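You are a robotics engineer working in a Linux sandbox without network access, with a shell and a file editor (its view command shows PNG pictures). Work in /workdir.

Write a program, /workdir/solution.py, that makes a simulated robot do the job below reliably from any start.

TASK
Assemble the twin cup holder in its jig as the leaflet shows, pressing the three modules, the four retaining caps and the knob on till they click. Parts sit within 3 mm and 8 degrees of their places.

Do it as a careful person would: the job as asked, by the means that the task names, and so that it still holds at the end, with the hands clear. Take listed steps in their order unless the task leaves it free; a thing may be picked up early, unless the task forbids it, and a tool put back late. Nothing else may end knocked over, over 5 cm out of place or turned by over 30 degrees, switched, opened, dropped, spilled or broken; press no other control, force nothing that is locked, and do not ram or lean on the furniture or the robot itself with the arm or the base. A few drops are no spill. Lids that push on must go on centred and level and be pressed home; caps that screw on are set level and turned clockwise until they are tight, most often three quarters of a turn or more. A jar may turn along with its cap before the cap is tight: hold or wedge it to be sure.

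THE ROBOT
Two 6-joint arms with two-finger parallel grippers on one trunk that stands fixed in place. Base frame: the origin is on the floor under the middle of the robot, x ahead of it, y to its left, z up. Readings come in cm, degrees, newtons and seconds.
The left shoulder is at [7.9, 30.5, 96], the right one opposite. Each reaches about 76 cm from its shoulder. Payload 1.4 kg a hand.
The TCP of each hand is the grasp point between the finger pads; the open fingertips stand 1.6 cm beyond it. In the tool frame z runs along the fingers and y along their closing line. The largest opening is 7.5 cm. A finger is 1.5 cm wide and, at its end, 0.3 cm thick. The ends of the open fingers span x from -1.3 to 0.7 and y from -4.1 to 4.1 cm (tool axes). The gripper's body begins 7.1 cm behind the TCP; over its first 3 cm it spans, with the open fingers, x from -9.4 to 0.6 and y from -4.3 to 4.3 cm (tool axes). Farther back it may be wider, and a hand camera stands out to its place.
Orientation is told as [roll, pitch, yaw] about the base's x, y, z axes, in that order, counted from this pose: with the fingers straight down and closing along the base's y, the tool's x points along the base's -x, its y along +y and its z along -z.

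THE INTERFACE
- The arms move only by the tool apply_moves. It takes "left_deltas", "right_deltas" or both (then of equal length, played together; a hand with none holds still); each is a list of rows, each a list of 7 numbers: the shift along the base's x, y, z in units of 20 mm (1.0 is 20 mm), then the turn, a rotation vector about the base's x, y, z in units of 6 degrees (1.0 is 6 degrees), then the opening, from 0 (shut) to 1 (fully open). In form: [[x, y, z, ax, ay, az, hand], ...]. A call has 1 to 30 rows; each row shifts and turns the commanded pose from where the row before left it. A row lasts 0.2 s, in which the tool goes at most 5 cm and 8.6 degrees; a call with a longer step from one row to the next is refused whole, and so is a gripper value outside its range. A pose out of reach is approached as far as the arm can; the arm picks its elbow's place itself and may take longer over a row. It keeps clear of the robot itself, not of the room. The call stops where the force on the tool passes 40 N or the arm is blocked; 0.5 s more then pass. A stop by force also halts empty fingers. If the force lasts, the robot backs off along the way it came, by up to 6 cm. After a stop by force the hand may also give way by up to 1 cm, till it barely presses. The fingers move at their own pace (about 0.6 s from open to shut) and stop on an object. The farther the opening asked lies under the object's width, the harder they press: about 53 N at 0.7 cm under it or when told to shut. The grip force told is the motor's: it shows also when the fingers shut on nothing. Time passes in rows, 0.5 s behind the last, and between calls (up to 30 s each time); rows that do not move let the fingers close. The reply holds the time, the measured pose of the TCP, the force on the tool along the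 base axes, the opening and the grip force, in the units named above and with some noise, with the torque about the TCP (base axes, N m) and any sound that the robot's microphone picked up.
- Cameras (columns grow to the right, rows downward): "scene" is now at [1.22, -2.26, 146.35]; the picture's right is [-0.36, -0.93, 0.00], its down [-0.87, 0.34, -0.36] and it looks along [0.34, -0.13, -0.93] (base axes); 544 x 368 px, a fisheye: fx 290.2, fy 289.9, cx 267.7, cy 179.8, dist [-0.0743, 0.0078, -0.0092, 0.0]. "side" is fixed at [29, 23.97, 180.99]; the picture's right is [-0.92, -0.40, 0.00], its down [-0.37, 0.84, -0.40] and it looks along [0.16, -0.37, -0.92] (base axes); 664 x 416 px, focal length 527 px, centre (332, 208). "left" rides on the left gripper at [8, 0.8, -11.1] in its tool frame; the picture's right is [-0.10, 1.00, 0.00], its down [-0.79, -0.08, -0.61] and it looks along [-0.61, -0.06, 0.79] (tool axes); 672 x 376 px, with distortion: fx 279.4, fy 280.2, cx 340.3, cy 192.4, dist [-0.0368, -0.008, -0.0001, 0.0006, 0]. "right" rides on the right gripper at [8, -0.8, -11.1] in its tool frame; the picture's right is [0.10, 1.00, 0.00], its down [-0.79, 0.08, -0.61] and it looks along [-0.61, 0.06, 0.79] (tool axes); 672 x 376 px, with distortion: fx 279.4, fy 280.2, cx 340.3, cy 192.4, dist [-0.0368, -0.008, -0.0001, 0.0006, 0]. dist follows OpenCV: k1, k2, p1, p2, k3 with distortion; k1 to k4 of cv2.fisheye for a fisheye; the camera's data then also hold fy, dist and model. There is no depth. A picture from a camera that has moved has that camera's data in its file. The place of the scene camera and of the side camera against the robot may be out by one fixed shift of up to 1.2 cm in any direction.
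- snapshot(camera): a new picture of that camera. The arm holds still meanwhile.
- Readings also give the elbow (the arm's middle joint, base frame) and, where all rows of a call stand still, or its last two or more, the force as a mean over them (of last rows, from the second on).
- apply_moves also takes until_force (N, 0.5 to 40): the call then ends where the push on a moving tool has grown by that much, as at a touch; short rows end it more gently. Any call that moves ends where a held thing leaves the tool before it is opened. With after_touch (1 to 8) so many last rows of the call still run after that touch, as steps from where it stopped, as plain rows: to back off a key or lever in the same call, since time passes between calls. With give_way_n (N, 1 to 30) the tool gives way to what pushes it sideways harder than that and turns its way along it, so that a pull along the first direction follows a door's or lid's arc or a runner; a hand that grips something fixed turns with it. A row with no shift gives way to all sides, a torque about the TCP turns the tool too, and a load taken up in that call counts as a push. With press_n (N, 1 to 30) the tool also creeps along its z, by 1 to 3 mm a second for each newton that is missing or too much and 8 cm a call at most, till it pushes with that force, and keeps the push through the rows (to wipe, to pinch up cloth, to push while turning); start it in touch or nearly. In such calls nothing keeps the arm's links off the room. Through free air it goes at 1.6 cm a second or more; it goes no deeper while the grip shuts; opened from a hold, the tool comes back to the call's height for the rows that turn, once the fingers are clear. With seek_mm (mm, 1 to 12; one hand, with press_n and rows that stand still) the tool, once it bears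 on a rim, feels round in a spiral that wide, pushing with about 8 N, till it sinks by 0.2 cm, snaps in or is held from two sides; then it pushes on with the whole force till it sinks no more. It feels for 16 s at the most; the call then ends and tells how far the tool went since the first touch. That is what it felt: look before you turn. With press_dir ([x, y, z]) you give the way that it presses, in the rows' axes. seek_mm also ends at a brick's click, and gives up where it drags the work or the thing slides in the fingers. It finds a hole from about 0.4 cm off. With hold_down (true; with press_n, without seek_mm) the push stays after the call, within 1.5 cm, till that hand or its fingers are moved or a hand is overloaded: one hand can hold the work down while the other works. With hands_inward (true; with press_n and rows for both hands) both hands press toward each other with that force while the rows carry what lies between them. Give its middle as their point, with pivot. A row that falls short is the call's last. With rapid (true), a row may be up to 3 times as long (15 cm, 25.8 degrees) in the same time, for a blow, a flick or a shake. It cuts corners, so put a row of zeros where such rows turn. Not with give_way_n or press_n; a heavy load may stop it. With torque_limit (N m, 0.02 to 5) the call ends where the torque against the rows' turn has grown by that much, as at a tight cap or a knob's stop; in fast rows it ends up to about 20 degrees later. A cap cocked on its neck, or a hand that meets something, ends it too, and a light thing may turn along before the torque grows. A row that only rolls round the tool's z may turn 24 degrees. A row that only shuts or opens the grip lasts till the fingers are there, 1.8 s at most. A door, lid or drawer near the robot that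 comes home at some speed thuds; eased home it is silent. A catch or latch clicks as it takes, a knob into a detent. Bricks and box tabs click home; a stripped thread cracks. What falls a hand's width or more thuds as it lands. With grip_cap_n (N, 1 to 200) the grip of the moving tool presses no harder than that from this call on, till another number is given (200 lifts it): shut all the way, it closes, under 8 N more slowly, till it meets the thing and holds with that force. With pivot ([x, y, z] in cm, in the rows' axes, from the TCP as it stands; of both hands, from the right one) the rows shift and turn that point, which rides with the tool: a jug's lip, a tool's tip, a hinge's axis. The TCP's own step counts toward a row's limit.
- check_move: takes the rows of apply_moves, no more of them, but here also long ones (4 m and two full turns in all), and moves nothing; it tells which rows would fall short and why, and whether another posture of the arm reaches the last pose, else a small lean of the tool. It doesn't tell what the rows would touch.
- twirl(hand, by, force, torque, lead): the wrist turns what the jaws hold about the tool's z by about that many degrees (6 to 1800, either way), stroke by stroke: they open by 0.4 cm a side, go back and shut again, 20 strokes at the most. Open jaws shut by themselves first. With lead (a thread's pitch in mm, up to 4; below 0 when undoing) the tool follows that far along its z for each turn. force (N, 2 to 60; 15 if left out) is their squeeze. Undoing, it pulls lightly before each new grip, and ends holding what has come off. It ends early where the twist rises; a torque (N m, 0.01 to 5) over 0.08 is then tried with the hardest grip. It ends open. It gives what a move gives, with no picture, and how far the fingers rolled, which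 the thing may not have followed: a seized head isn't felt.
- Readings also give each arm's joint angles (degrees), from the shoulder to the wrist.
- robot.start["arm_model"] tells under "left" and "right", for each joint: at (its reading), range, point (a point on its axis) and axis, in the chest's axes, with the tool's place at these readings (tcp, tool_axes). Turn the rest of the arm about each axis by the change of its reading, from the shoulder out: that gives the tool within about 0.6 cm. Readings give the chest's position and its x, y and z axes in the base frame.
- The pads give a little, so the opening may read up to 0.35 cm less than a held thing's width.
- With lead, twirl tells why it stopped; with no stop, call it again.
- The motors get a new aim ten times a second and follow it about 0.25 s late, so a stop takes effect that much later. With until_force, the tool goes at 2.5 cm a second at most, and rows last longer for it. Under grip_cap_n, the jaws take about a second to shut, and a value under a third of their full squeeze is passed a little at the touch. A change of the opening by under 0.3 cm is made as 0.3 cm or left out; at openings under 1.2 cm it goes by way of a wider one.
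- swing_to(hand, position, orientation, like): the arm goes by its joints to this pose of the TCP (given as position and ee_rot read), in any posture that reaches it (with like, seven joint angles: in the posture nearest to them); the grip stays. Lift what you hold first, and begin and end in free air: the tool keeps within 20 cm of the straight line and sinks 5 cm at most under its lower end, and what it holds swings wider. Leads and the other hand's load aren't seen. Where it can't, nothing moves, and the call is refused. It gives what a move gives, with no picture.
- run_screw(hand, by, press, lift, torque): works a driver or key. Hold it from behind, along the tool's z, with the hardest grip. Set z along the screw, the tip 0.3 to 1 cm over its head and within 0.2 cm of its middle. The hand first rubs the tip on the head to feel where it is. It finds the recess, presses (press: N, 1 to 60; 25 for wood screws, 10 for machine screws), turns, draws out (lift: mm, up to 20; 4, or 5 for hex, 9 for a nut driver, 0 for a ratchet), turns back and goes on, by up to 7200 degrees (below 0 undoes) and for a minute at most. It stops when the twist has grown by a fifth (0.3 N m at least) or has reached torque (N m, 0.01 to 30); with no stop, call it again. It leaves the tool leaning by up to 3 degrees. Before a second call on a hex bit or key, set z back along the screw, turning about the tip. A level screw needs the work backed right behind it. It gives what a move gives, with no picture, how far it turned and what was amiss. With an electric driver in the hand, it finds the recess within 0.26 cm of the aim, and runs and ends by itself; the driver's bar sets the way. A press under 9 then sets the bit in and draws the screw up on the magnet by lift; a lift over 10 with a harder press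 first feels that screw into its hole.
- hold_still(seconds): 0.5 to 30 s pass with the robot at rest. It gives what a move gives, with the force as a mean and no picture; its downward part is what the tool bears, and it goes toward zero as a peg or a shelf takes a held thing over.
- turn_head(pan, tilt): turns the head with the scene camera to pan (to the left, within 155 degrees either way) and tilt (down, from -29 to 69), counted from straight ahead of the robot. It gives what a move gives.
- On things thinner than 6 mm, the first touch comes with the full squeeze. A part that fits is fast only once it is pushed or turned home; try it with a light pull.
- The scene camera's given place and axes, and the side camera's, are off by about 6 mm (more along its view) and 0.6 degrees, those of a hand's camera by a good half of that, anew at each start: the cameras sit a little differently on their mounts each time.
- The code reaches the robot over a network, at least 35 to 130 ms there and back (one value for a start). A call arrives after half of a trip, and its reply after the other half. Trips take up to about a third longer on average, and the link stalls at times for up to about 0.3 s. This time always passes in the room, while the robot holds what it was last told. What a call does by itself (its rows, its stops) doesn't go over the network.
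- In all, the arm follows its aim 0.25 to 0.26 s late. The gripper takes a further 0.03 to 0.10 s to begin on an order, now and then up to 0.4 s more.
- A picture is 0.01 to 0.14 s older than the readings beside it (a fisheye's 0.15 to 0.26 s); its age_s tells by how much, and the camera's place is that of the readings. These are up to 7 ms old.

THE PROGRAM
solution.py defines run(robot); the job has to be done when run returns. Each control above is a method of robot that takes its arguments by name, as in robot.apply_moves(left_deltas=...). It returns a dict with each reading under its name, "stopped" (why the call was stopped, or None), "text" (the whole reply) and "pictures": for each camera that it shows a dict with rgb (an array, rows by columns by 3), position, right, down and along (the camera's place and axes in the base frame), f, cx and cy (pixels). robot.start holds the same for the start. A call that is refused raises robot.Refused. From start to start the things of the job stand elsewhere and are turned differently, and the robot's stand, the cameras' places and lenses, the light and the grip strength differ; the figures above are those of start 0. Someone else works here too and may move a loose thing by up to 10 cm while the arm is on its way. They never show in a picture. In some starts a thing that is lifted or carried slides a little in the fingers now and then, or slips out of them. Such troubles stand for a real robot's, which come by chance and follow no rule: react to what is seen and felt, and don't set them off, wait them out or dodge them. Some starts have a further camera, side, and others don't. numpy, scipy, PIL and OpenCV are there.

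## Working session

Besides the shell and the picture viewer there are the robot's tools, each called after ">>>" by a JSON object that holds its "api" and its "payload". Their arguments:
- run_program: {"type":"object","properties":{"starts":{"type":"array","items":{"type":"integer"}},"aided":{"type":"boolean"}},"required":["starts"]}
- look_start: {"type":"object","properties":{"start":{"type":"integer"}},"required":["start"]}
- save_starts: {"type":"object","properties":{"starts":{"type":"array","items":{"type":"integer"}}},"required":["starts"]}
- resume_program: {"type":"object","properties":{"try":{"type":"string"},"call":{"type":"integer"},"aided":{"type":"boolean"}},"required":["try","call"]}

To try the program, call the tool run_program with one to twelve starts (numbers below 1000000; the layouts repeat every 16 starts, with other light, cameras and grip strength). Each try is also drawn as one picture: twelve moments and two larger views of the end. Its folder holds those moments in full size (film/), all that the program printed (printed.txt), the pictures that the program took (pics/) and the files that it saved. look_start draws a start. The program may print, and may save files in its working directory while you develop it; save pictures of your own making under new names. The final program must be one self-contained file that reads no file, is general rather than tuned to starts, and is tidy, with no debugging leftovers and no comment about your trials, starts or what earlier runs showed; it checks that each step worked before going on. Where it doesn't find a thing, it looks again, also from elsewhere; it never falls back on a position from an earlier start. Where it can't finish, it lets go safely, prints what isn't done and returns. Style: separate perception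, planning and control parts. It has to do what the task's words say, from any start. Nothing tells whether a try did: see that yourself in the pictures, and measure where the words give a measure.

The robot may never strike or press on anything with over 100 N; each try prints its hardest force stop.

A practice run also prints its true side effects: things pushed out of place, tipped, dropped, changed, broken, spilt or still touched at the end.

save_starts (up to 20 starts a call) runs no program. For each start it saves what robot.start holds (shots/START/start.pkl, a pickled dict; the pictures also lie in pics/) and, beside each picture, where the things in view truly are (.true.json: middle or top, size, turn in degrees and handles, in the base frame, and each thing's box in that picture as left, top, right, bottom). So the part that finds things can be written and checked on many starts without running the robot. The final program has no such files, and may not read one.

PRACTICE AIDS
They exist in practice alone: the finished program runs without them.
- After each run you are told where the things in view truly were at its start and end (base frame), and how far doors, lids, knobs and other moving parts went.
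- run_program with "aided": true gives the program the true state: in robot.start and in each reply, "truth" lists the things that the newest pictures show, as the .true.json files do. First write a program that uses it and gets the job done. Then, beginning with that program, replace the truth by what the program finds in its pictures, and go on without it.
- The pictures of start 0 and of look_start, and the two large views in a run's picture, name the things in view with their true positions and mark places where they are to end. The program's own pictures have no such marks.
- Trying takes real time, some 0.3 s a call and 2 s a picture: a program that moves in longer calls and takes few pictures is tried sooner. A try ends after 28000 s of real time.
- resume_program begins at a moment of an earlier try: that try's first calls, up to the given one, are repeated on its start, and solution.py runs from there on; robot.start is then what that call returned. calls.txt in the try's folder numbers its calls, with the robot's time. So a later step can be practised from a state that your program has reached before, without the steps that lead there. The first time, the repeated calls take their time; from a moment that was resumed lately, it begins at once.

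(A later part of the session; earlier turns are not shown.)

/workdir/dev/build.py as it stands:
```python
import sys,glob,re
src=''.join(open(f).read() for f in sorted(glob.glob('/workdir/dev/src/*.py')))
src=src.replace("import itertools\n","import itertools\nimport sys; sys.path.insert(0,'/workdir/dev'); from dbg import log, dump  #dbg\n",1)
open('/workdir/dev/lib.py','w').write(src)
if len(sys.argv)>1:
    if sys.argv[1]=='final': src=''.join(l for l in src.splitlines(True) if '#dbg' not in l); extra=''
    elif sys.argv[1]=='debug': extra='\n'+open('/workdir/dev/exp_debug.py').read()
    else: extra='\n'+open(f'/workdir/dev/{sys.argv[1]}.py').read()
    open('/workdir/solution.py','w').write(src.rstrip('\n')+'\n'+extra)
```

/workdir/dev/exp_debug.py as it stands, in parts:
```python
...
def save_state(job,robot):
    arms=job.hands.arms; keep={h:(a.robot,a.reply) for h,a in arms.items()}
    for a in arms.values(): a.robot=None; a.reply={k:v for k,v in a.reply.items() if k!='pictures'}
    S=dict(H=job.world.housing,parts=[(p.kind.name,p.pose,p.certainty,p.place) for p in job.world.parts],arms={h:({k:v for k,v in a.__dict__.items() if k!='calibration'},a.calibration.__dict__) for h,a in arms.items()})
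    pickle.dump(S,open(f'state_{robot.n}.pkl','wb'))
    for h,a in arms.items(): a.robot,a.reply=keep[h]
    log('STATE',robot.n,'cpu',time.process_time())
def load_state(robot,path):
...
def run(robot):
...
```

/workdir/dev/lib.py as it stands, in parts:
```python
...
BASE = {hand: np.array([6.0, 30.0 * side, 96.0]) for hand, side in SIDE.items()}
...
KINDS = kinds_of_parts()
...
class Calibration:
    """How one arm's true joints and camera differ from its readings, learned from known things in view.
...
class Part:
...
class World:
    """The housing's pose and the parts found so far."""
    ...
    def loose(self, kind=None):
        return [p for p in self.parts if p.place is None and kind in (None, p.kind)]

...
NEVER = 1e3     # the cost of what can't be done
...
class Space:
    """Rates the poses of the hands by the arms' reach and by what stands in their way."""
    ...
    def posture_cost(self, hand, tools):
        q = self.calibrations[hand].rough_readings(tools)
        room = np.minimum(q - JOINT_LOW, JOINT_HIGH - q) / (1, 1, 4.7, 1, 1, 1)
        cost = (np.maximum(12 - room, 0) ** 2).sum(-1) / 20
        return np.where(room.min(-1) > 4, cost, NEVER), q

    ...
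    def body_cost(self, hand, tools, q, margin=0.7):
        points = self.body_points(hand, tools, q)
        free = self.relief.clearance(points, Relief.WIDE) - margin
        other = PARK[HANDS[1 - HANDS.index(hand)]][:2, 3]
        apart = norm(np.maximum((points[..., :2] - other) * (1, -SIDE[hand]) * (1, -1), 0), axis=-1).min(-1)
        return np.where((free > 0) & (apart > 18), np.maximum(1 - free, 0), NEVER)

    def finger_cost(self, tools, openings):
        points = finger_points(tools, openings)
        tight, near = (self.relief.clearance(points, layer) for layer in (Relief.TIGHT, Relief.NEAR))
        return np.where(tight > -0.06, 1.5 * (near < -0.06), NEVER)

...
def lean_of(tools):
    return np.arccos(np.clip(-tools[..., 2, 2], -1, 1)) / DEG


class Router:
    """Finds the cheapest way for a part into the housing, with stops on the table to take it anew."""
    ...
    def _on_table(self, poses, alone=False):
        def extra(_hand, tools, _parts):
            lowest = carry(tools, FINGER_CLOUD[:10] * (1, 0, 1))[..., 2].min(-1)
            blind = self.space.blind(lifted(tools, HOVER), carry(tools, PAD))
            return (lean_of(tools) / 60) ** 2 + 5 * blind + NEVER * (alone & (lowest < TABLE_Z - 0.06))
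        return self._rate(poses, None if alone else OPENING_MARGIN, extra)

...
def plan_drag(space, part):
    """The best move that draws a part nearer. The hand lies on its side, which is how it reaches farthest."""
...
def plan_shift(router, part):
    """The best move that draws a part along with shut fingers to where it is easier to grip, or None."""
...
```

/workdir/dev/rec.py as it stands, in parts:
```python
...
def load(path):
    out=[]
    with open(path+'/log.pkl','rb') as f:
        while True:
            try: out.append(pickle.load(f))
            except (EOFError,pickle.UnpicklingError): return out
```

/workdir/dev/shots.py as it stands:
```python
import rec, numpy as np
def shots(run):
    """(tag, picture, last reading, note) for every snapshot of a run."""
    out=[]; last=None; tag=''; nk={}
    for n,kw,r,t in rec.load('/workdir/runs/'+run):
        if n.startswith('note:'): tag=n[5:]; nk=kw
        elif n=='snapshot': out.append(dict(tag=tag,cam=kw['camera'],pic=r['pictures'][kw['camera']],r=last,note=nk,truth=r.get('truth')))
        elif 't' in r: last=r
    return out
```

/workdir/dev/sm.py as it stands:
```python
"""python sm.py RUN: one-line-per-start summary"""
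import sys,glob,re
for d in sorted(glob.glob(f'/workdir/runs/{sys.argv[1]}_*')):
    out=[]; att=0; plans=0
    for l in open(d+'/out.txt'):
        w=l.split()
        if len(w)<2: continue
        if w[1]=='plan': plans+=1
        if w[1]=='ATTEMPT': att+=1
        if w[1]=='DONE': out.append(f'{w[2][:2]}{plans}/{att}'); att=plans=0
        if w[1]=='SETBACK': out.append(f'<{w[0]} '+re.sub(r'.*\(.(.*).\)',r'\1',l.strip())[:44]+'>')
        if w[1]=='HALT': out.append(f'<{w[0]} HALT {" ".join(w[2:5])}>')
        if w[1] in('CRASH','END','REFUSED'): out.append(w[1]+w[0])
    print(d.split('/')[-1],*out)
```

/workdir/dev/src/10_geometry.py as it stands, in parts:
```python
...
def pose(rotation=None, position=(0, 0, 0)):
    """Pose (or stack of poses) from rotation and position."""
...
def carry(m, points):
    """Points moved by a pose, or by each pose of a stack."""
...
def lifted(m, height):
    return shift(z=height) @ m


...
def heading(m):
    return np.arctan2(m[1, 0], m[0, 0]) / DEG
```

```bash
cd /workdir/runs; for d in 019_*; do echo $d $(stat -c %y $d/state_*.pkl | sort | sed -n '1p;$p' | cut -c12-19) $(tail -1 $d/out.txt | cut -c1-60) $(wc -l < $d/calls.txt) $(du -sh $d | cut -f1); done; df -h /workdir | tail -1; free -m; cat ../dev/rec.py ../dev/dbg.py
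```

```text
019_start0 05:24:31 06:04:22 1396 END 893 237M
019_start10 05:24:10 06:08:26 1428 END 901 234M
019_start2 05:24:15 06:06:40 992 249M
019_start4 05:24:16 05:44:02 578 181M
019_start6 05:24:24 05:54:58 966 240M
019_start9 05:24:34 05:55:38 747 216M
/dev/vda        252G  4.7G   77G   6% /
               total        used        free      shared  buff/cache   available
Mem:            3984         390        3454          13         371        3594
Swap:              0           0           0
"""Development wrapper: records every call and reply to log.pkl."""
import pickle, time, atexit
class Rec:
    def __init__(s, robot):
        s._r=robot; s.start=robot.start; s.Refused=robot.Refused; s.log=[('start',{},robot.start,0.0)]; s.t0=time.time()
        s.f=open('log.pkl','wb'); pickle.dump(s.log[0],s.f); s.n=0; s.t=0
        import dbg; dbg.ROBOT[0]=s
    def __getattr__(s,name):
        fn=getattr(s._r,name)
        def call(**kw):
            s.n+=1
            r=fn(**kw)
            q=dict(r); s.t=r.get('t',s.t)
            pickle.dump((name,kw,q,time.time()-s.t0),s.f); s.f.flush()
            return r
        return call
    def note(s,tag,**kw):
        pickle.dump(('note:'+tag,kw,{},time.time()-s.t0),s.f); s.f.flush()
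def load(path):
    out=[]
    with open(path+'/log.pkl','rb') as f:
        while True:
            try: out.append(pickle.load(f))
            except (EOFError,pickle.UnpicklingError): return out
import numpy as np, re
ROBOT=[None]; F=[None]
def fmt(x):
    if isinstance(x,(float,np.floating)): return f'{x:.2f}'
    if isinstance(x,np.ndarray): return '['+' '.join(f'{v:.2f}' for v in x.ravel())+']'
    return str(x)
def log(*a):
    if ROBOT[0] is None: return
    if F[0] is None: F[0]=open('out.txt','a')
    print(f'{ROBOT[0].t:.0f}',re.sub(r'(?<![\d.])(-?)0\.',r'\1.',' '.join(map(fmt,a))),file=F[0],flush=True)
N=[0]
def dump(tag,p,*bodies):
    if ROBOT[0] is None: return ''
    ROBOT[0].note('fit',what=tag,pose=p.pose,covered=np.packbits(p.covered),bodies=list(bodies)); N[0]+=1
    return f'#{N[0]-1}'
```

```bash
cd /workdir/dev && sed -i "s/log('STATE',robot.n,'cpu',time.process_time())/log('STATE',robot.n,'cpu',time.process_time(),'MB',__import__('resource').getrusage(0).ru_maxrss\/\/1024)/" exp_debug.py && python build.py debug && python - <<'EOF'
import subprocess,resource
subprocess.run('python plan_test.py 4 | tail -3 | cut -c1-300',shell=True)
print(resource.getrusage(resource.RUSAGE_CHILDREN).ru_maxrss//1024)
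EOF
cat sv.py | head -30
```

```text
4 5s grip L5>5[6] R10>10^1.0 |grip L50>50[7] R10>10^1.0 |grip L55>55[12] R20>20^1.0 |grip L5>5[14] R30>30^1.0 |dimm R35>35[20] L50>35 R20>20^1.0 |lamp R10>10[14] L50>35 R15>15^1.0 |ring L50>50[9] L20>20 |ring R40>40[6] R15>15 |beze R40>40[14] R15>15
243
from dv import *
import lib
D=pickle.load(open('d016.pkl','rb')); LAY=pickle.load(open('lay.pkl','rb'))
def pic(v):
    p=Picture(v['pic'],v['pose']); p.cover_hand(v['tool'],v['width']); return p
def survey(st):
    H,V,T=D[st]; w=World(H); S=Survey(w)
    for v in V:
        if v['tag']=='survey':
            p=pic(v); S.add(p,p.at_height(p.middle-(0,34),TABLE_Z))
    Ht=LAY[st][0]; T=[(kind_of(t['name']),carry(H@inverse(Ht),t['centre'])*[1,1,0]+[0,0,t['centre'][2]]) for t in T]
    return w,S,T
if __name__=='__main__':
    for st in map(int,sys.argv[1].split(',')):
        w,S,T=survey(st); print('start',st)
        for K in (KINDS[kind_of(k)] for k in sys.argv[2].split(',')) if len(sys.argv)>2 else sorted(KINDS.values(),key=lambda k:-k.shape.radius):
            t0=time.process_time(); C=S.candidates(K); dt=time.process_time()-t0; out=[]
            for s in C[:len(K.places)+2]:
                e=min([norm(s.middle[:2]-c[:2]) for n,c in T if n==K.name],default=99); ov=any(overlap(K,s.fit.pose,p) for p in w.parts)
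                out.append(f'{s.score:.2f}'+('x' if ov else '')+(f'[{e:.1f}]' if e<2.5 else '(%.0f,%.0f)'%tuple(carry(inverse(w.housing),s.middle)[:2])))
                if w.missing(K) and not ov and s.score>.4: w.parts.append(Part(K,settled(K,s.fit.pose)))
            print(f' {K.name[:6]} {dt:.1f}s',*out,'MISSING' if w.missing(K) else '',end=' |')
        print()
```

>>> {"api": "run_program", "payload": {"starts": [17,18,19,20,21,22,25,27], "aided": true}}

```text
start 17: the program ran to its end; ended at 1785 s after 1171 calls; force stops 0; side effects: none; picture: runs/020_start17/film.png
truly, at the start (base frame, cm): blue well mat middle [52.7, 19.7, 74.4], turned -85.0 degrees; white light ring middle [68.5, 12.0, 74.4], turned -90.0 degrees; blue well mat middle [42.3, 11.9, 74.4], turned 90.0 degrees; white light ring middle [65.6, -27.3, 74.4], turned 68.0 degrees; orange grip finger middle [41.3, -2.7, 75.4], turned -108.0 degrees; orange grip finger middle [35.4, -4.4, 75.4], turned -163.0 degrees; orange grip finger middle [75.5, 7.9, 75.4], turned -80.0 degrees; orange grip finger middle [69.3, 23.7, 75.4], turned 29.0 degrees; orange grip finger middle [35.2, 23.7, 75.4], turned 108.0 degrees; orange grip finger middle [60.9, 25.9, 75.4], turned -124.0 degrees; black trim bezel middle [66.3, -7.3, 74.4], turned -96.0 degrees; black charger module middle [37.8, -21.5, 75.0], turned -143.0 degrees; yellow lamp module middle [41.8, -7.8, 74.7], turned -59.0 degrees; green dimmer module middle [49.6, -25.7, 74.9], turned 59.0 degrees; silver dimmer knob middle [52.4, -37.9, 74.7], turned -86.0 degrees; white retaining cap middle [44.6, -26.1, 74.6], turned 121.0 degrees
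truly, at the end (base frame, cm): blue well mat middle [50.5, -13.3, 75.3], turned -89.0 degrees; white light ring middle [50.5, -1.7, 80.4], turned -104.0 degrees; blue well mat middle [50.6, -1.8, 75.3], turned 89.0 degrees; white light ring middle [50.5, -13.2, 80.4], turned 129.0 degrees; orange grip finger middle [46.2, -13.2, 79.3], turned 180.0 degrees; orange grip finger middle [50.5, -17.5, 79.3], turned -90.0 degrees; orange grip finger middle [46.3, -1.9, 79.3], turned 180.0 degrees; orange grip finger middle [54.8, -1.9, 79.3], turned 0.0 degrees; orange grip finger middle [50.5, 2.4, 79.3], turned 90.0 degrees; orange grip finger middle [54.8, -13.3, 79.3], turned 0.0 degrees; black trim bezel middle [50.5, -7.6, 81.2], turned -90.0 degrees; black charger module middle [46.6, -7.5, 79.9], turned 90.0 degrees; yellow lamp module middle [50.6, -7.5, 79.3], turned 90.0 degrees; green dimmer module middle [54.6, -7.5, 80.2], turned 180.0 degrees; silver dimmer knob middle [54.6, -7.5, 82.5], turned -54.0 degrees; white retaining cap middle [46.2, 2.5, 82.3], turned 137.0 degrees

start 18: the program ran to its end; ended at 1947 s after 1274 calls; force stops 0; side effects: none; picture: runs/020_start18/film.png
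truly, at the start (base frame, cm): blue well mat middle [54.7, 15.4, 74.4], turned 34.0 degrees; white light ring middle [55.9, 28.0, 74.4], turned 153.0 degrees; blue well mat middle [35.1, 17.3, 74.4], turned -4.0 degrees; white light ring middle [68.0, -25.7, 74.4], turned -137.0 degrees; orange grip finger middle [40.5, -3.7, 75.4], turned 103.0 degrees; orange grip finger middle [46.5, 7.7, 75.4], turned -63.0 degrees; orange grip finger middle [40.0, 10.3, 75.4], turned 68.0 degrees; orange grip finger middle [70.6, 25.8, 75.4], turned 95.0 degrees; orange grip finger middle [44.9, 12.1, 75.4], turned 101.0 degrees; orange grip finger middle [47.0, 20.0, 75.4], turned 103.0 degrees; black trim bezel middle [69.9, -5.5, 74.4], turned -92.0 degrees; black charger module middle [41.6, -37.4, 75.0], turned 168.0 degrees; yellow lamp module middle [59.0, -38.1, 74.7], turned -146.0 degrees; green dimmer module middle [56.0, -30.3, 74.9], turned -59.0 degrees; silver dimmer knob middle [47.7, -37.0, 74.7], turned -10.0 degrees; white retaining cap middle [39.8, -9.2, 74.6], turned 55.0 degrees
truly, at the end (base frame, cm): blue well mat middle [50.7, -1.9, 75.3], turned 90.0 degrees; white light ring middle [50.5, -1.9, 80.4], turned 68.0 degrees; blue well mat middle [50.4, -13.2, 75.3], turned 90.0 degrees; white light ring middle [50.5, -13.2, 80.4], turned -41.0 degrees; orange grip finger middle [50.5, -17.4, 79.3], turned -90.0 degrees; orange grip finger middle [46.3, -1.8, 79.3], turned 180.0 degrees; orange grip finger middle [54.7, -13.3, 79.3], turned 0.0 degrees; orange grip finger middle [54.8, -1.9, 79.3], turned 0.0 degrees; orange grip finger middle [50.5, 2.4, 79.3], turned 90.0 degrees; orange grip finger middle [46.3, -13.2, 79.3], turned 180.0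 degrees; black trim bezel middle [50.5, -7.6, 81.2], turned -90.0 degrees; black charger module middle [46.5, -7.5, 79.9], turned 90.0 degrees; yellow lamp module middle [50.5, -7.5, 79.3], turned 90.0 degrees; green dimmer module middle [54.5, -7.5, 80.2], turned 180.0 degrees; silver dimmer knob middle [54.5, -7.5, 82.5], turned 7.0 degrees; white retaining cap middle [46.1, -17.5, 82.3], turned -148.0 degrees

start 19: the program ran to its end; ended at 1566 s after 1003 calls; force stops 0; side effects: none; picture: runs/020_start19/film.png
truly, at the start (base frame, cm): blue well mat middle [38.3, 19.4, 74.4], turned -147.0 degrees; white light ring middle [67.6, 8.8, 74.4], turned -82.0 degrees; blue well mat middle [48.8, 6.7, 74.4], turned -32.0 degrees; white light ring middle [41.9, -34.1, 74.4], turned 21.0 degrees; orange grip finger middle [58.1, 2.8, 75.4], turned 11.0 degrees; orange grip finger middle [54.2, 22.8, 75.4], turned -79.0 degrees; orange grip finger middle [51.5, 17.4, 75.4], turned 161.0 degrees; orange grip finger middle [57.0, 16.2, 75.4], turned 73.0 degrees; orange grip finger middle [52.8, 30.2, 75.4], turned 143.0 degrees; orange grip finger middle [71.4, 18.2, 75.4], turned -83.0 degrees; black trim bezel middle [65.4, -11.5, 74.4], turned -91.0 degrees; black charger module middle [53.4, -43.0, 75.0], turned -7.0 degrees; yellow lamp module middle [75.0, -36.3, 74.7], turned 113.0 degrees; green dimmer module middle [66.2, -34.9, 74.9], turned 122.0 degrees; silver dimmer knob middle [70.2, -29.6, 74.7], turned 156.0 degrees; white retaining cap middle [35.2, -4.0, 74.6], turned 125.0 degrees
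truly, at the end (base frame, cm): blue well mat middle [50.4, -18.2, 75.3], turned -92.0 degrees; white light ring middle [50.4, -6.9, 80.4], turned 123.0 degrees; blue well mat middle [50.5, -6.9, 75.3], turned -90.0 degrees; white light ring middle [50.4, -18.3, 80.4], turned 156.0 degrees; orange grip finger middle [50.4, -22.5, 79.3], turned -90.0 degrees; orange grip finger middle [46.3, -18.2, 79.3], turned 180.0 degrees; orange grip finger middle [46.3, -6.8, 79.3], turned 180.0 degrees; orange grip finger middle [50.6, -2.6, 79.3], turned 89.0 degrees; orange grip finger middle [54.8, -6.8, 79.3], turned -1.0 degrees; orange grip finger middle [54.8, -18.3, 79.3], turned 0.0 degrees; black trim bezel middle [50.4, -12.6, 81.2], turned -90.0 degrees; black charger module middle [46.5, -12.5, 79.9], turned 90.0 degrees; yellow lamp module middle [50.5, -12.5, 79.3], turned 90.0 degrees; green dimmer module middle [54.5, -12.6, 80.2], turned 180.0 degrees; silver dimmer knob middle [54.6, -12.6, 82.5], turned 124.0 degrees; white retaining cap middle [46.0, -22.5, 82.3], turned 100.0 degrees

start 20: the program ran to its end; ended at 2186 s after 1353 calls; force stops 0; side effects: none; picture: runs/020_start20/film.png
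truly, at the start (base frame, cm): blue well mat middle [40.1, 29.2, 74.4], turned -177.0 degrees; white light ring middle [71.4, 8.9, 74.4], turned -94.0 degrees; blue well mat middle [38.0, 7.5, 74.4], turned 142.0 degrees; white light ring middle [67.1, -31.0, 74.4], turned 5.0 degrees; orange grip finger middle [49.8, 23.2, 75.4], turned -38.0 degrees; orange grip finger middle [68.7, 19.1, 75.4], turned -178.0 degrees; orange grip finger middle [74.2, 17.4, 75.4], turned 16.0 degrees; orange grip finger middle [55.0, 35.8, 75.4], turned 118.0 degrees; orange grip finger middle [54.8, 22.4, 75.4], turned -66.0 degrees; orange grip finger middle [59.2, 12.6, 75.4], turned -116.0 degrees; black trim bezel middle [66.4, -11.0, 74.4], turned 75.0 degrees; black charger module middle [35.5, -3.0, 75.0], turned 148.0 degrees; yellow lamp module middle [47.7, -27.6, 74.7], turned 93.0 degrees; green dimmer module middle [59.0, -33.2, 74.9], turned 94.0 degrees; silver dimmer knob middle [49.4, -36.4, 74.7], turned -2.0 degrees; white retaining cap middle [40.1, -13.1, 74.6], turned 90.0 degrees
truly, at the end (base frame, cm): blue well mat middle [50.4, -1.8, 75.3], turned 90.0 degrees; white light ring middle [50.5, -1.7, 80.4], turned 105.0 degrees; blue well mat middle [50.4, -13.2, 75.3], turned 91.0 degrees; white light ring middle [50.4, -13.2, 80.4], turned -148.0 degrees; orange grip finger middle [50.4, -17.4, 79.3], turned -90.0 degrees; orange grip finger middle [50.5, 2.5, 79.3], turned 90.0 degrees; orange grip finger middle [54.8, -13.2, 79.3], turned 0.0 degrees; orange grip finger middle [54.7, -1.8, 79.3], turned 0.0 degrees; orange grip finger middle [46.2, -13.2, 79.3], turned 180.0 degrees; orange grip finger middle [46.2, -1.8, 79.3], turned -180.0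 degrees; black trim bezel middle [50.4, -7.4, 81.2], turned -90.0 degrees; black charger module middle [46.5, -7.5, 79.9], turned 90.0 degrees; yellow lamp module middle [50.5, -7.5, 79.3], turned 90.0 degrees; green dimmer module middle [54.5, -7.5, 80.2], turned 180.0 degrees; silver dimmer knob middle [54.5, -7.5, 82.5], turned 180.0 degrees; white retaining cap middle [46.1, -17.5, 82.3], turned -120.0 degrees

start 21: the program ran to its end; ended at 174 s after 97 calls; force stops 0; side effects: none; picture: runs/020_start21/film.png
truly, at the start (base frame, cm): blue well mat middle [37.2, -23.5, 74.4], turned -62.0 degrees; white light ring middle [66.8, 10.4, 74.4], turned -88.0 degrees; blue well mat middle [79.1, 15.6, 74.4], turned 156.0 degrees; white light ring middle [68.7, -38.1, 74.4], turned 156.0 degrees; orange grip finger middle [71.4, 19.4, 75.4], turned 69.0 degrees; orange grip finger middle [47.8, 1.7, 75.4], turned -8.0 degrees; orange grip finger middle [52.1, 9.4, 75.4], turned 137.0 degrees; orange grip finger middle [40.3, 11.5, 75.4], turned -95.0 degrees; orange grip finger middle [51.8, 28.2, 75.4], turned 139.0 degrees; orange grip finger middle [46.0, 12.3, 75.4], turned -112.0 degrees; black trim bezel middle [68.9, -12.0, 74.4], turned -86.0 degrees; black charger module middle [51.6, -32.6, 75.0], turned -48.0 degrees; yellow lamp module middle [53.5, -39.8, 74.7], turned 68.0 degrees; green dimmer module middle [45.6, -31.8, 74.9], turned 124.0 degrees; silver dimmer knob middle [57.8, -30.3, 74.7], turned 120.0 degrees; white retaining cap middle [38.0, -9.4, 74.6], turned -24.0 degrees
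truly, at the end (base frame, cm): blue well mat middle [50.4, -6.9, 75.3], turned -87.0 degrees; white light ring middle [66.4, 10.2, 74.4], turned -83.0 degrees; blue well mat middle [62.0, 19.1, 74.4], turned 157.0 degrees; white light ring middle [68.7, -38.1, 74.4], turned 156.0 degrees; orange grip finger middle [66.6, 22.8, 75.4], turned -1.0 degrees; orange grip finger middle [47.8, 1.7, 75.4], turned -8.0 degrees; orange grip finger middle [52.1, 9.4, 75.4], turned 137.0 degrees; orange grip finger middle [40.3, 11.5, 75.4], turned -95.0 degrees; orange grip finger middle [51.8, 28.2, 75.4], turned 139.0 degrees; orange grip finger middle [46.0, 12.3, 75.4], turned -112.0 degrees; black trim bezel middle [68.9, -12.0, 74.4], turned -86.0 degrees; black charger module middle [51.6, -32.6, 75.0], turned -48.0 degrees; yellow lamp module middle [53.5, -39.8, 74.7], turned 68.0 degrees; green dimmer module middle [45.6, -31.8, 74.9], turned 124.0 degrees; silver dimmer knob middle [57.8, -30.3, 74.7], turned 120.0 degrees; white retaining cap middle [38.0, -9.4, 74.6], turned -24.0 degrees
le "solution.py", line 2827, in fit_one
    raise Impasse(f"a {kind.name} does not get into the housing ({trouble})")
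<run_path>.Impasse: a mat does not get into the housing (a mat lies out of reach)

start 22: the program ran to its end; ended at 1782 s after 1111 calls; force stops 0; side effects: cf nut0 was pushed out of place; picture: runs/020_start22/film.png
truly, at the start (base frame, cm): blue well mat middle [39.7, 9.4, 74.4], turned 21.0 degrees; white light ring middle [63.9, 6.7, 74.4], turned -122.0 degrees; blue well mat middle [54.1, 21.6, 74.4], turned -161.0 degrees; white light ring middle [67.9, -38.9, 74.4], turned -164.0 degrees; orange grip finger middle [44.5, 24.5, 75.4], turned -53.0 degrees; orange grip finger middle [79.3, 16.4, 75.4], turned -174.0 degrees; orange grip finger middle [56.7, 29.3, 75.4], turned 147.0 degrees; orange grip finger middle [47.8, 7.2, 75.4], turned -16.0 degrees; orange grip finger middle [54.6, 13.8, 75.4], turned -83.0 degrees; orange grip finger middle [72.5, 16.5, 75.4], turned 11.0 degrees; black trim bezel middle [66.1, -14.0, 74.4], turned -96.0 degrees; black charger module middle [39.6, -10.3, 75.0], turned 28.0 degrees; yellow lamp module middle [41.6, -31.4, 74.7], turned 120.0 degrees; green dimmer module middle [51.4, -37.1, 74.9], turned -135.0 degrees; silver dimmer knob middle [37.8, -26.5, 74.7], turned 71.0 degrees; white retaining cap middle [49.5, -26.8, 74.6], turned -178.0 degrees
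truly, at the end (base frame, cm): blue well mat middle [50.4, -18.3, 75.3], turned -89.0 degrees; white light ring middle [50.4, -18.2, 80.4], turned 105.0 degrees; blue well mat middle [50.4, -6.9, 75.3], turned -90.0 degrees; white light ring middle [50.5, -6.9, 80.4], turned -113.0 degrees; orange grip finger middle [54.7, -18.2, 79.3], turned 2.0 degrees; orange grip finger middle [50.5, -2.6, 79.3], turned 90.0 degrees; orange grip finger middle [54.7, -6.9, 79.3], turned 0.0 degrees; orange grip finger middle [46.3, -18.2, 79.3], turned -180.0 degrees; orange grip finger middle [50.5, -22.5, 79.3], turned -90.0 degrees; orange grip finger middle [46.2, -6.9, 79.3], turned -180.0 degrees; black trim bezel middle [50.5, -12.5, 81.2], turned -90.0 degrees; black charger module middle [46.5, -12.6, 79.9], turned 90.0 degrees; yellow lamp module middle [50.5, -12.5, 79.3], turned 90.0 degrees; green dimmer module middle [54.5, -12.5, 80.2], turned -180.0 degrees; white retaining cap middle [46.1, -2.6, 82.3], turned -162.0 degrees; white retaining cap middle [54.9, -22.5, 82.3], turned 47.0 degrees

start 25: the program ran to its end; ended at 1519 s after 1000 calls; force stops 0; side effects: ch grip0 on the floor; picture: runs/020_start25/film.png
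truly, at the start (base frame, cm): blue well mat middle [41.7, 28.4, 74.4], turned -108.0 degrees; white light ring middle [63.3, 11.9, 74.4], turned -108.0 degrees; blue well mat middle [51.3, 5.7, 74.4], turned -81.0 degrees; white light ring middle [68.7, -41.0, 74.4], turned -107.0 degrees; orange grip finger middle [43.7, 15.0, 75.4], turned -116.0 degrees; orange grip finger middle [72.2, 14.7, 75.4], turned -94.0 degrees; orange grip finger middle [35.6, -3.9, 75.4], turned 40.0 degrees; orange grip finger middle [41.6, 8.5, 75.4], turned 21.0 degrees; orange grip finger middle [49.9, 18.9, 75.4], turned -27.0 degrees; orange grip finger middle [69.1, 21.0, 75.4], turned -127.0 degrees; black trim bezel middle [67.1, -10.7, 74.4], turned -89.0 degrees; black charger module middle [37.6, -23.0, 75.0], turned 110.0 degrees; yellow lamp module middle [55.0, -34.1, 74.7], turned -10.0 degrees; green dimmer module middle [38.7, -17.0, 74.9], turned -122.0 degrees; silver dimmer knob middle [38.8, -11.7, 74.7], turned -23.0 degrees; white retaining cap middle [73.4, -27.5, 74.6], turned 120.0 degrees
truly, at the end (base frame, cm): blue well mat middle [50.4, -18.3, 75.3], turned 91.0 degrees; white light ring middle [50.5, -6.8, 80.4], turned -125.0 degrees; blue well mat middle [50.4, -6.9, 75.3], turned -90.0 degrees; white light ring middle [50.4, -18.2, 80.4], turned -74.0 degrees; orange grip finger middle [45.6, 13.9, 0.9], turned 13.0 degrees; orange grip finger middle [54.7, -18.2, 79.3], turned 0.0 degrees; orange grip finger middle [50.5, -22.5, 79.3], turned -90.0 degrees; orange grip finger middle [50.4, -2.6, 79.3], turned 90.0 degrees; orange grip finger middle [46.2, -18.2, 79.3], turned -180.0 degrees; orange grip finger middle [54.7, -6.9, 79.3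], turned 0.0 degrees; black trim bezel middle [50.4, -12.6, 81.2], turned -90.0 degrees; black charger module middle [46.4, -12.5, 79.9], turned 90.0 degrees; yellow lamp module middle [50.4, -12.5, 79.3], turned 90.0 degrees; green dimmer module middle [54.5, -12.5, 80.2], turned 180.0 degrees; silver dimmer knob middle [54.5, -12.5, 82.5], turned 22.0 degrees; white retaining cap middle [54.8, -22.5, 82.3], turned 1.0 degrees

start 27: the program ran to its end; ended at 1824 s after 1140 calls; force stops 0; side effects: none; picture: runs/020_start27/film.png
truly, at the start (base frame, cm): blue well mat middle [55.3, 13.5, 74.4], turned 7.0 degrees; white light ring middle [68.1, 5.7, 74.4], turned 178.0 degrees; blue well mat middle [36.5, -18.6, 74.4], turned 113.0 degrees; white light ring middle [67.5, -37.3, 74.4], turned 60.0 degrees; orange grip finger middle [57.3, 3.5, 75.4], turned -29.0 degrees; orange grip finger middle [39.8, -8.0, 75.4], turned 154.0 degrees; orange grip finger middle [74.0, 15.7, 75.4], turned -23.0 degrees; orange grip finger middle [35.2, -3.9, 75.4], turned -128.0 degrees; orange grip finger middle [60.0, 26.3, 75.4], turned -4.0 degrees; orange grip finger middle [38.0, 8.0, 75.4], turned -144.0 degrees; black trim bezel middle [68.4, -12.6, 74.4], turned -86.0 degrees; black charger module middle [37.0, -33.8, 75.0], turned -58.0 degrees; yellow lamp module middle [35.4, -26.5, 74.7], turned -167.0 degrees; green dimmer module middle [44.1, -38.9, 74.9], turned -85.0 degrees; silver dimmer knob middle [50.8, -31.1, 74.7], turned -82.0 degrees; white retaining cap middle [35.0, -44.4, 74.6], turned 19.0 degrees
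truly, at the end (base frame, cm): blue well mat middle [50.6, -6.8, 75.3], turned 89.0 degrees; white light ring middle [50.5, -18.1, 80.4], turned 70.0 degrees; blue well mat middle [50.5, -18.2, 75.3], turned 90.0 degrees; white light ring middle [50.6, -6.8, 80.4], turned 30.0 degrees; orange grip finger middle [50.5, -22.5, 79.3], turned -90.0 degrees; orange grip finger middle [54.7, -6.8, 79.3], turned 0.0 degrees; orange grip finger middle [54.8, -18.2, 79.3], turned 0.0 degrees; orange grip finger middle [50.5, -2.6, 79.3], turned 91.0 degrees; black trim bezel middle [65.3, -28.3, 74.4], turned -89.0 degrees; black charger module middle [46.5, -12.5, 79.9], turned 90.0 degrees; yellow lamp module middle [50.5, -12.5, 79.3], turned 90.0 degrees; green dimmer module middle [54.5, -12.5, 80.2], turned -180.0 degrees; silver dimmer knob middle [50.8, -31.1, 74.7], turned -82.0 degrees; white retaining cap middle [35.0, -44.4, 74.6], turned 19.0 degrees; white retaining cap middle [49.3, -41.3, 74.6], turned -143.0 degrees; white retaining cap middle [45.6, -29.9, 74.6], turned -21.0 degrees
, in fit_one
    raise Impasse(f"a {kind.name} does not get into the housing ({trouble})")
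<run_path>.Impasse: a bezel does not get into the housing (a bezel does not sit in the fingers as it should)
```

```bash
cd /workdir/dev && python sm.py 020; for d in ../runs/020_*; do grep STATE $d/out.txt | tail -1; done; cp -r src src_020
```

```text
020_start17 ma1/2 <174 a mat is not where it should be> ma4/2 gr1/1 gr1/2 gr3/1 gr1/1 gr2/2 gr2/1 di3/2 la5/2 ch2/1 <1191 a ring won't go into its place> ri2/8 <1241 a ring is not where it should be> ri2/3 <1387 a bezel won't go home> be3/3 ca1/1 ca1/4 ca1/1 ca1/1 kn1/3 END1784
020_start18 ma1/1 ma3/1 <215 a grip finger is not where it should be> gr2/1 gr1/1 gr1/1 gr1/2 gr2/1 gr2/1 di3/2 la3/1 ch3/1 ri2/3 <1202 a ring won't go into its place> <1220 a ring does not sit in the fingers as it sho> ri3/8 <1326 a bezel does not sit in the fingers as it sh> be4/1 ca1/1 ca1/1 ca1/4 ca1/4 <1884 a knob won't go into its place> kn2/8 END1947
020_start19 ma1/1 ma2/1 <219 a grip finger is not where it should be> gr3/1 gr1/1 gr1/1 gr2/1 gr2/1 gr2/1 di3/2 la4/1 ch3/2 ri1/2 ri2/2 <1185 a bezel does not sit in the fingers as it sh> be4/1 ca1/1 ca1/1 ca1/1 ca1/2 kn2/1 END1566
020_start20 ma1/1 ma1/1 gr1/1 gr2/1 gr2/1 gr2/1 gr2/1 gr2/2 di3/2 la3/1 ch2/2 ri2/1 <1193 a ring won't go into its place> <1331 a ring won't go into its place> ri4/14 <1413 a bezel does not sit in the fingers as it sh> <1417 a bezel is not where it should be> <1479 a bezel does not sit in the fingers as it sh> <1696 a bezel won't go into its place> <1733 the housing can't be made out> <1798 the housing can't be made out> be10/8 <1869 a cap is not where it should be> ca2/1 ca1/2 ca1/1 ca1/1 kn2/1 END2186
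020_start21 ma1/1 <174 a mat lies out of reach> <174 a mat lies out of reach> <174 a mat lies out of reach> <174 a mat lies out of reach> <174 a mat lies out of reach> <174 a mat lies out of reach> <174 a mat lies out of reach> <174 a mat lies out of reach> <174 a mat lies out of reach> <174 a mat lies out of reach> <174 a mat lies out of reach> <174 a mat lies out of reach> CRASH174
020_start22 ma1/1 ma2/1 gr2/1 gr2/1 gr2/1 gr2/1 <634 the grip missed a grip finger> gr6/2 gr2/1 di3/1 la4/1 ch3/1 ri2/1 ri2/1 be2/4 ca1/1 ca1/1 ca1/1 ca1/4 kn1/2 END1782
020_start25 ma1/1 ma2/4 gr1/1 <292 a grip finger is not where it should be> gr2/1 gr1/1 gr2/1 gr2/4 gr2/1 di2/2 la2/1 ch3/1 ri1/4 ri2/1 be1/1 ca1/1 ca1/1 ca4/1 ca1/1 kn1/2 END1519
020_start27 ma2/1 ma1/3 gr1/1 gr2/1 gr1/1 gr1/1 <441 HALT stopped in row> <445 eft hand): the held thing left the tool; the> <538 HALT out of reach> <552 out of reach> gr3/3 gr2/1 di3/2 la3/1 ch2/3 <1072 HALT stopped in row> <1076 eft hand): the held thing left the tool; the> ri3/2 <1236 a ring does not sit in the fingers as it sho> ri3/5 <1824 a bezel does not sit in the fingers as it sh> CRASH1824
1781 STATE 1170 cpu 84.57 MB 282
1943 STATE 1273 cpu 83.62 MB 300
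1560 STATE 1002 cpu 78.55 MB 291
2181 STATE 1352 cpu 98.71 MB 280
126 STATE 73 cpu 35.72 MB 251
1776 STATE 1110 cpu 76.40 MB 339
1514 STATE 999 cpu 76.55 MB 316
1364 STATE 889 cpu 64.71 MB 286
```

View /workdir/runs/020_start21/film.png

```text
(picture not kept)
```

```bash
cd /workdir/dev && cat o.sh; awk '$1>=126' ../runs/020_start21/out.txt | grep -v trim | cut -c1-200 | head -40
```

```text
#!/bin/bash
# o.sh RUN [exclude-pattern]
grep -v -E "    trim|TEXT (chest|head|hardest|stops so|left joints|right joints|stopped)|${2:-anchor}" /workdir/runs/$1/out.txt | tr -s ' ' | cut -c1-${3:-130}
126   anchor #29 .98 632 [.02 -.01 .06 -.01 -.07 -.04]
126   placed #30 .58 .86 147 [.01 -.09 -.20 -.07 -.19 3.69]
126 DONE mat
126 STATE 73 cpu 35.72 MB 251
126 plan mat left drag lean 50 50 cost 47.48 place None .00 pad [1.78 .17 1.23]
134   locate mat #31  .94 1.00 .30 [.46 -.25 -.71 .68 1.01 1.81]
142  on [-.24 .05 -.43 -.09 .30 -.10]
146  dragged [-8.54 1.89 -.17 -.19 -.59 .18] [-8.83 1.72 -.00]
152   cand mat .76 1.00 [-30.34 19.93 -5.93] False
152 plan mat left drag lean 50 50 cost 45.00 place None .00 pad [.17 .34 2.49]
157   locate mat #32  .80 1.00 .30 [.14 -.15 -.24 .08 .55 .11]
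164  on [-.40 -.07 -.68 .28 1.18 -.17]
167  dragged [-8.99 1.57 -.38 .24 .29 -.22] [-8.84 1.69 -.00]
174   anchor #33 .95 171 [-.29 .05 -.31 -.00 .47 .03]
174   cand mat .87 1.00 [-31.67 11.54 -5.42] False
174 plan mat right  lean 10 10 cost 1000.66 place 1 1.00 pad [.00 .00 .55]
174 SETBACK Setback('a mat lies out of reach')
174 plan mat right  lean 10 10 cost 1000.66 place 1 1.00 pad [.00 .00 .55]
174 SETBACK Setback('a mat lies out of reach')
174 plan mat right  lean 10 10 cost 1000.66 place 1 1.00 pad [.00 .00 .55]
174 SETBACK Setback('a mat lies out of reach')
174 plan mat right  lean 10 10 cost 1000.66 place 1 1.00 pad [.00 .00 .55]
174 SETBACK Setback('a mat lies out of reach')
174 plan mat right  lean 10 10 cost 1000.66 place 1 1.00 pad [.00 .00 .55]
174 SETBACK Setback('a mat lies out of reach')
174 plan mat right  lean 10 10 cost 1000.66 place 1 1.00 pad [.00 .00 .55]
174 SETBACK Setback('a mat lies out of reach')
174 plan mat right  lean 10 10 cost 1000.66 place 1 1.00 pad [.00 .00 .55]
174 SETBACK Setback('a mat lies out of reach')
174 plan mat right  lean 10 10 cost 1000.66 place 1 1.00 pad [.00 .00 .55]
174 SETBACK Setback('a mat lies out of reach')
174 plan mat right  lean 10 10 cost 1000.66 place 1 1.00 pad [.00 .00 .55]
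174 SETBACK Setback('a mat lies out of reach')
174 plan mat right  lean 10 10 cost 1000.66 place 1 1.00 pad [.00 .00 .55]
174 SETBACK Setback('a mat lies out of reach')
174 plan mat right  lean 10 10 cost 1000.66 place 1 1.00 pad [.00 .00 .55]
174 SETBACK Setback('a mat lies out of reach')
174 plan mat right  lean 10 10 cost 1000.66 place 1 1.00 pad [.00 .00 .55]
174 SETBACK Setback('a mat lies out of reach')
174 CRASH Traceback (most recent call last):
```

```bash
cd /workdir/dev && cat t10.py vf.py dv.py plan_test.py
```

```text
from vf import *
F=fits(sys.argv[1]); ims=[]; k=float(sys.argv[3]) if len(sys.argv)>3 else 1
for i in map(int,sys.argv[2].split(',')):
    kw,p=F[i]; im=cv2.resize(gam(p.rgb,.7),None,fx=k,fy=k,interpolation=cv2.INTER_CUBIC)
    for n,w in kw['bodies']:
        for u in p.project(carry(w,shape(n).points[::2])): 
            if np.abs(u).max()<3000: cv2.circle(im,(int((u[0]+.5)*k*8-4),int((u[1]+.5)*k*8-4)),4,(255,0,255),-1,cv2.LINE_AA,3)
    cv2.putText(im,f'{i} {kw["what"]}',(3,14),0,.5,(255,255,0),1,cv2.LINE_AA); ims.append(im)
save(tiles(ims,2 if len(ims)>1 else 1))
"""python vf.py RUN idx,idx,... [half] [nomarks]: crops of the fits noted in a run"""
from dv import *
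def fits(run):
    out=[]; last=None
    for n,kw,r,t in rec.load('/workdir/runs/'+run):
        if n=='snapshot': last=r['pictures'][kw['camera']]
        if n=='note:fit':
            p=Picture(last,kw['pose']); p.covered=np.unpackbits(kw['covered'])[:p.covered.size].reshape(p.covered.shape); out.append((kw,p))
    return out
def shape(n): return HOUSING if n=='H' else KINDS[n].shape
def view(kw,p,half=None,size=330,mk=True,text=''):
    B=[(shape(n),w) for n,w in kw['bodies']]; s,w=B[0]
    M=[marks(p,a,b,c,[x for x in B if x[0] is not a]) for (a,b),c in zip(B,[(255,0,255),(0,255,0),(0,255,255)]*3)] if mk else []
    return upright(p,carry(w,s.centre),half or s.radius*1.3+1,size,M,text+kw['what'],up=(0,0,1) if abs(unit(w[:3,3]-p.pose[:3,3])[2])<.97 else -p.pose[:3,1])
if __name__=='__main__':
    ims=[]
    for spec in sys.argv[1].split('+'):
        run,idx=spec.split(':'); F=fits(run)
        for i in (range(len(F)) if idx=='all' else map(int,idx.split(','))): ims.append(view(*F[i],float(sys.argv[2]) if len(sys.argv)>2 and float(sys.argv[2]) else None,int(sys.argv[4]) if len(sys.argv)>4 else 330,len(sys.argv)<4 or sys.argv[3]=='1',f'{i} '))
    save(tiles(ims,min(len(ims),4 if len(ims)<13 else 6)))
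"""Development helpers."""
import sys; sys.path.insert(0,'/workdir/dev')
from lib import *
from shots import shots
import rec, pickle, time
np.set_printoptions(precision=2,suppress=True,linewidth=170)
def gam(im,g=0.6): return (255*(im/255.)**g).astype('u1')
def save(im,f='/tmp/a.png'): cv2.imwrite(f,np.ascontiguousarray(im[...,::-1]))
def told(r,h): return pose(Rotation.from_euler('xyz',r[h+'_ee_rot'],degrees=True).as_matrix()@FINGERS_DOWN,r[h+'_position'])
def tiles(ims,cols):
    ims=list(ims)
    while len(ims)%cols: ims.append(ims[0]*0)
    return np.vstack([np.hstack(ims[i:i+cols]) for i in range(0,len(ims),cols)])
def crop(pic,centre,half,size=300,marks=(),text='',g=.7):
    """zoomed crop round a 3-D point; marks: list of (points3d, colour)"""
    c=pic.project(np.array(centre,float)); w=half*280/norm(centre-pic.pose[:3,3]); k=size/(2*w)
    M=np.array([[k,0,size/2-k*c[0]],[0,k,size/2-k*c[1]]]); im=cv2.warpAffine(gam(pic.rgb,g),M,(size,size),flags=cv2.INTER_CUBIC)
    for P,col in marks:
        if len(P):
            for u in pic.project(P)@M[:,:2].T+M[:,2]:
                if np.abs(u).max()<5000: cv2.circle(im,(int(u[0]*8),int(u[1]*8)),8,col,-1,cv2.LINE_AA,3)
    for i,t in enumerate(text.split('\n')): cv2.putText(im,t,(3,12+13*i),0,.42,(255,255,0),1,cv2.LINE_AA)
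    return im
def marks(pic,shape,where,col=(255,0,255),others=()): return (carry(where,shape.points[edges_in_view(pic,shape,where,others)]),col)
def upright(pic,centre,half,size=300,marks=(),text='',g=.7,up=(0,0,1),gain=1.):
    """virtual pinhole view aimed at a 3-D point, with 'up' upward"""
    centre=np.array(centre,float); e=pic.pose[:3,3]; z=unit(centre-e); x=unit(np.cross(z,up)); y=np.cross(z,x); d=norm(centre-e)
    u=(np.arange(size)-size/2+.5)/size*2*half; P=centre+u[None,:,None]*x+u[:,None,None]*y
    im=gam(np.clip(pic.sample(pic.rgb,pic.project(P),cv2.INTER_CUBIC)*gain,0,255),g)
    for Q,col in marks:
        if len(Q):
            v=np.asarray(Q)-e; v=np.c_[v@x,v@y]/(v@z)[:,None]*d/half*size/2+size/2-.5
            for w in v:
                if np.abs(w).max()<5000: cv2.circle(im,(int(w[0]*8),int(w[1]*8)),7,col,-1,cv2.LINE_AA,3)
    for i,t in enumerate(text.split('\n')): cv2.putText(im,t,(3,12+13*i),0,.42,(255,255,0),1,cv2.LINE_AA)
    return im
def escore(pic,shape,where,others=(),cap=.08,mean=False):
    i=edges_in_view(pic,shape,where,others)
    if len(i)<2: return 0.
    px,n=pic.normals(carry(where,shape.points[i]),shape.tangents[i]@where[:3,:3].T)
    o,s,l=pic.edge_strength(px,n,1); v=np.sqrt(np.minimum(s[:,len(o)//2]/l.mean(1),3*cap)/cap)
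    return v.mean() if mean else v.sum()
def scan(make,P,views,keys,span,n=9,rounds=2,refit=None,mean=True):
    P=dict(P)
    for r in range(rounds):
        for k in keys:
            sp=(span[k] if isinstance(span,dict) else span)/(1+r); xs=P[k]+np.linspace(-sp,sp,n); sc=[]
            for x in xs:
                sh=make({**P,k:x}); sc.append(sum(escore(p,sh,w,mean=mean) for p,w in views))
            sc=np.array(sc); j=int(np.clip(sc.argmax(),1,n-2)); c=np.polyfit(xs[j-1:j+2]-xs[j],sc[j-1:j+2],2)
            P[k]=float(xs[j]+np.clip(-c[1]/2/min(c[0],-1e-9),-sp/4,sp/4))
        if refit: views=refit(make(P),views)
        print({k:round(v,3) for k,v in P.items()},flush=True)
    return P,views
MASK=np.zeros((376,672),'u1')
cv2.fillPoly(MASK,[np.array([[120,305],[160,245],[262,148],[276,150],[264,300],[345,296],[345,335],[405,335],[408,165],[422,162],[545,300],[480,376],[130,376]])],1)
def load_views(run):
    """pictures of a data run with their readings; housing pose"""
    L=rec.load('/workdir/runs/'+run); H=[kw['H'] for n,kw,r,t in L if n=='note:H'][0]; start=L[0][2]
    return [s for s in shots(run)],H,start
def calibrate(run,h,verbose=False):
    S,H,start=load_views(run); S=[s for s in S if s['cam']==h]
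    cal=Calibration(h,fit_camera_mount(Picture(start['pictures'][h]),camera_mount(h),7.5)); out=[]
    for s in S:
        n=s['note']; p=Picture(s['pic'],n['tool']@cal.mount); p.cover_hand(n['tool'],n['width']); f=fit_housing(p,H,.5 if len(out)>2 else 1.5)
        s['p']=p; s['f']=f; s['ok']=f.support>.75 and f.count>200
        if s['ok']:
            e=gap(cal.tool(n['q'],n['trend']),H@inverse(f.pose)@p.pose@inverse(cal.camera())); cal.learn(n['q'],n['trend'],p,f,H); s['pred']=e; out.append(s)
    for s in S:
        n=s['note']; s['model']=cal.tool(n['q'],n['trend'])@cal.camera()
        if s['ok']: s['true']=H@inverse(s['f'].pose)@s['p'].pose; s['res']=gap(s['model']@inverse(cal.camera()),s['true']@inverse(cal.camera()))
    return cal,S,H,start
def kind_of(n):
    for k in ('knob','mat','ring','finger','bezel','charger','lamp','dimmer','cap'):
        if k in n: return 'grip finger' if k=='finger' else k
def pic_of(v,key='pose'):
    p=Picture(v['pic'],v[key]); p.cover_hand(v[key]@inverse(v['model'])@v['tool'],v['width']); return p
def plot(series,xr,yr,size=(260,240),title=''):
    """series: list of (x,y,colour[,line])"""
    w,h=size; im=np.full((h,w,3),255,'u1'); X=lambda x:(np.asarray(x)-xr[0])/(xr[1]-xr[0])*w; Y=lambda y:h-(np.asarray(y)-yr[0])/(yr[1]-yr[0])*h
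    for r,f,vert in ((xr,X,1),(yr,Y,0)):
        st=10**np.floor(np.log10((r[1]-r[0])/2.5)); st*=5 if (r[1]-r[0])/st>20 else 2 if (r[1]-r[0])/st>10 else 1
        for v in np.arange(np.ceil(r[0]/st)*st,r[1],st):
            c=int(f(v)); col=(120,)*3 if abs(v)<1e-9 else (220,)*3
            cv2.line(im,(c,0),(c,h),col) if vert else cv2.line(im,(0,c),(w,c),col)
            cv2.putText(im,f'{v:.3g}' if abs(v)>1e-9 else '0',(c+1,h-3) if vert else (1,c-1),0,.3,(0,0,0),1,cv2.LINE_AA)
    for s in series:
        P=np.c_[X(s[0]),Y(s[1])].clip(-1000,3000)
        if len(s)>3: cv2.polylines(im,[np.int32(P*8)],False,s[2],1,cv2.LINE_AA,3)
        for p in P: cv2.circle(im,(int(p[0]*8),int(p[1]*8)),14,s[2],-1,cv2.LINE_AA,3)
    cv2.putText(im,title,(25,12),0,.42,(0,0,0),1,cv2.LINE_AA); cv2.rectangle(im,(0,0),(w-1,h-1),(0,0,0)); return im
from dv import *
lay=pickle.load(open('lay.pkl','rb')); rng=np.random.default_rng(0)
def cals():
    out={}
    for h in HANDS:
        c=Calibration(h,Fit(camera_mount(h),1,1,np.eye(6))); c.values[9:15]=rng.normal(0,1,6)*[1,.6,.5,2.5,2,2]; out[h]=c
    return out
def world_of(st):
    H,P=lay[st]; H=H.copy(); H[2,3]=HOUSING_TOP; w=World(H)
    for k,c,yaw,size in P:
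        K=KINDS[kind_of(k)]; w.parts.append(Part(K,K.lying(1 if K.module else 0,yaw,c)))
    return w
if __name__=='__main__':
  for st in map(int,sys.argv[1:]):
    w=world_of(st); C=cals(); t0=time.time(); line=[]
    for K in KINDS.values():
        while w.loose(K):
            p=min(w.loose(K),key=lambda p:norm(p.middle-w.housing[:3,3])); txt=''
            for n in range(6):
                m=plan_move(Space(w,C,p),w,p)
                if m.cost>=NEVER or n==5: txt+=f' FAIL({p.pose[0,3]:.0f},{p.pose[1,3]:.0f})'; p.place=w.free_places(K)[0]; p.pose=w.housing@K.places[p.place]; break
                txt+=f' {"D"*(m.drag is not None)}{m.hand[0].upper()}{lean_of(p.pose@m.grasp):.0f}>{lean_of(m.goal@m.grasp):.0f}'+(f'[{m.cost:.0f}]' if n==0 else '')
                p.pose=m.goal
                if m.place is not None: p.place=m.place; txt+=f'^{m.release}' if m.release else ''; break
                p.pose=settled(K,m.goal)
            if txt.count('>')>1+K.module or 'FAIL' in txt or m.cost>10: line.append(K.name[:4]+txt)
    print(st,f'{time.time()-t0:.0f}s',' |'.join(line),flush=True)
```

```bash
cd /workdir/dev && cat >> dv.py <<'EOF'
def state(path):
    S=pickle.load(open('/workdir/runs/'+path,'rb')); w=World(S['H']); w.parts=[Part(KINDS[n],p,c,pl) for n,p,c,pl in S['parts']]; C={}
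    w.failures=S.get('failures',[])
    for h,(d,c) in S['arms'].items(): C[h]=Calibration.__new__(Calibration); C[h].__dict__.update(c)
    return w,C
def truth_at(run,t):
    out={}
    for n,kw,r,_ in rec.load('/workdir/runs/'+run):
        if r.get('t',0)>t: break
        if r.get('truth'): out=r['truth']
    return out
EOF
cat > /tmp/t.py <<'EOF'
from dv import *
w,C=state('020_start21/state_73.pkl')
for p in w.loose(): print(p.kind.name,p.middle,round(heading(p.pose)))
m=w.loose(KINDS['mat'])[0]
print(carry(w.housing,(-31.67,11.54,-5.42)))
m.pose=m.pose.copy(); m.pose[:2,3]=carry(w.housing,(-31.67,11.54,-5.42))[:2]
sp=Space(w,C,m); R=Router(m.kind,sp,w)
t,_=R._on_table(m.pose[None]); print(t.min(), BASE)
G=R.grasps
tools=np.concatenate([m.pose@s@G.poses for s in m.kind.symmetries]); W=np.tile(G.widths,2); ok=np.tile(G.costs,2)<NEVER
pc,q=sp.posture_cost('left',tools); 
for i in np.flatnonzero((pc<NEVER)&ok&(tools[:,2,2]<-.3)): print(i, round(lean_of(tools[i])), pc[i].round(1), sp.posture_cost('left',lifted(tools[i:i+1],3))[0], sp.body_cost('left',tools[i:i+1],q[i:i+1]), sp.finger_cost(tools[i:i+1],W[i:i+1]+1.2))
print(plan_shift(R,m)); print(plan_drag(sp,m).cost)
EOF
PYTHONPATH=. python /tmp/t.py
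```

```text
Traceback (most recent call last):
  File "/tmp/t.py", line 1, in <module>
    from dv import *
  File "/workdir/dev/dv.py", line 3, in <module>
    from lib import *
  File "/workdir/dev/lib.py", line 11, in <module>
    import cv2
ModuleNotFoundError: No module named 'cv2'
```

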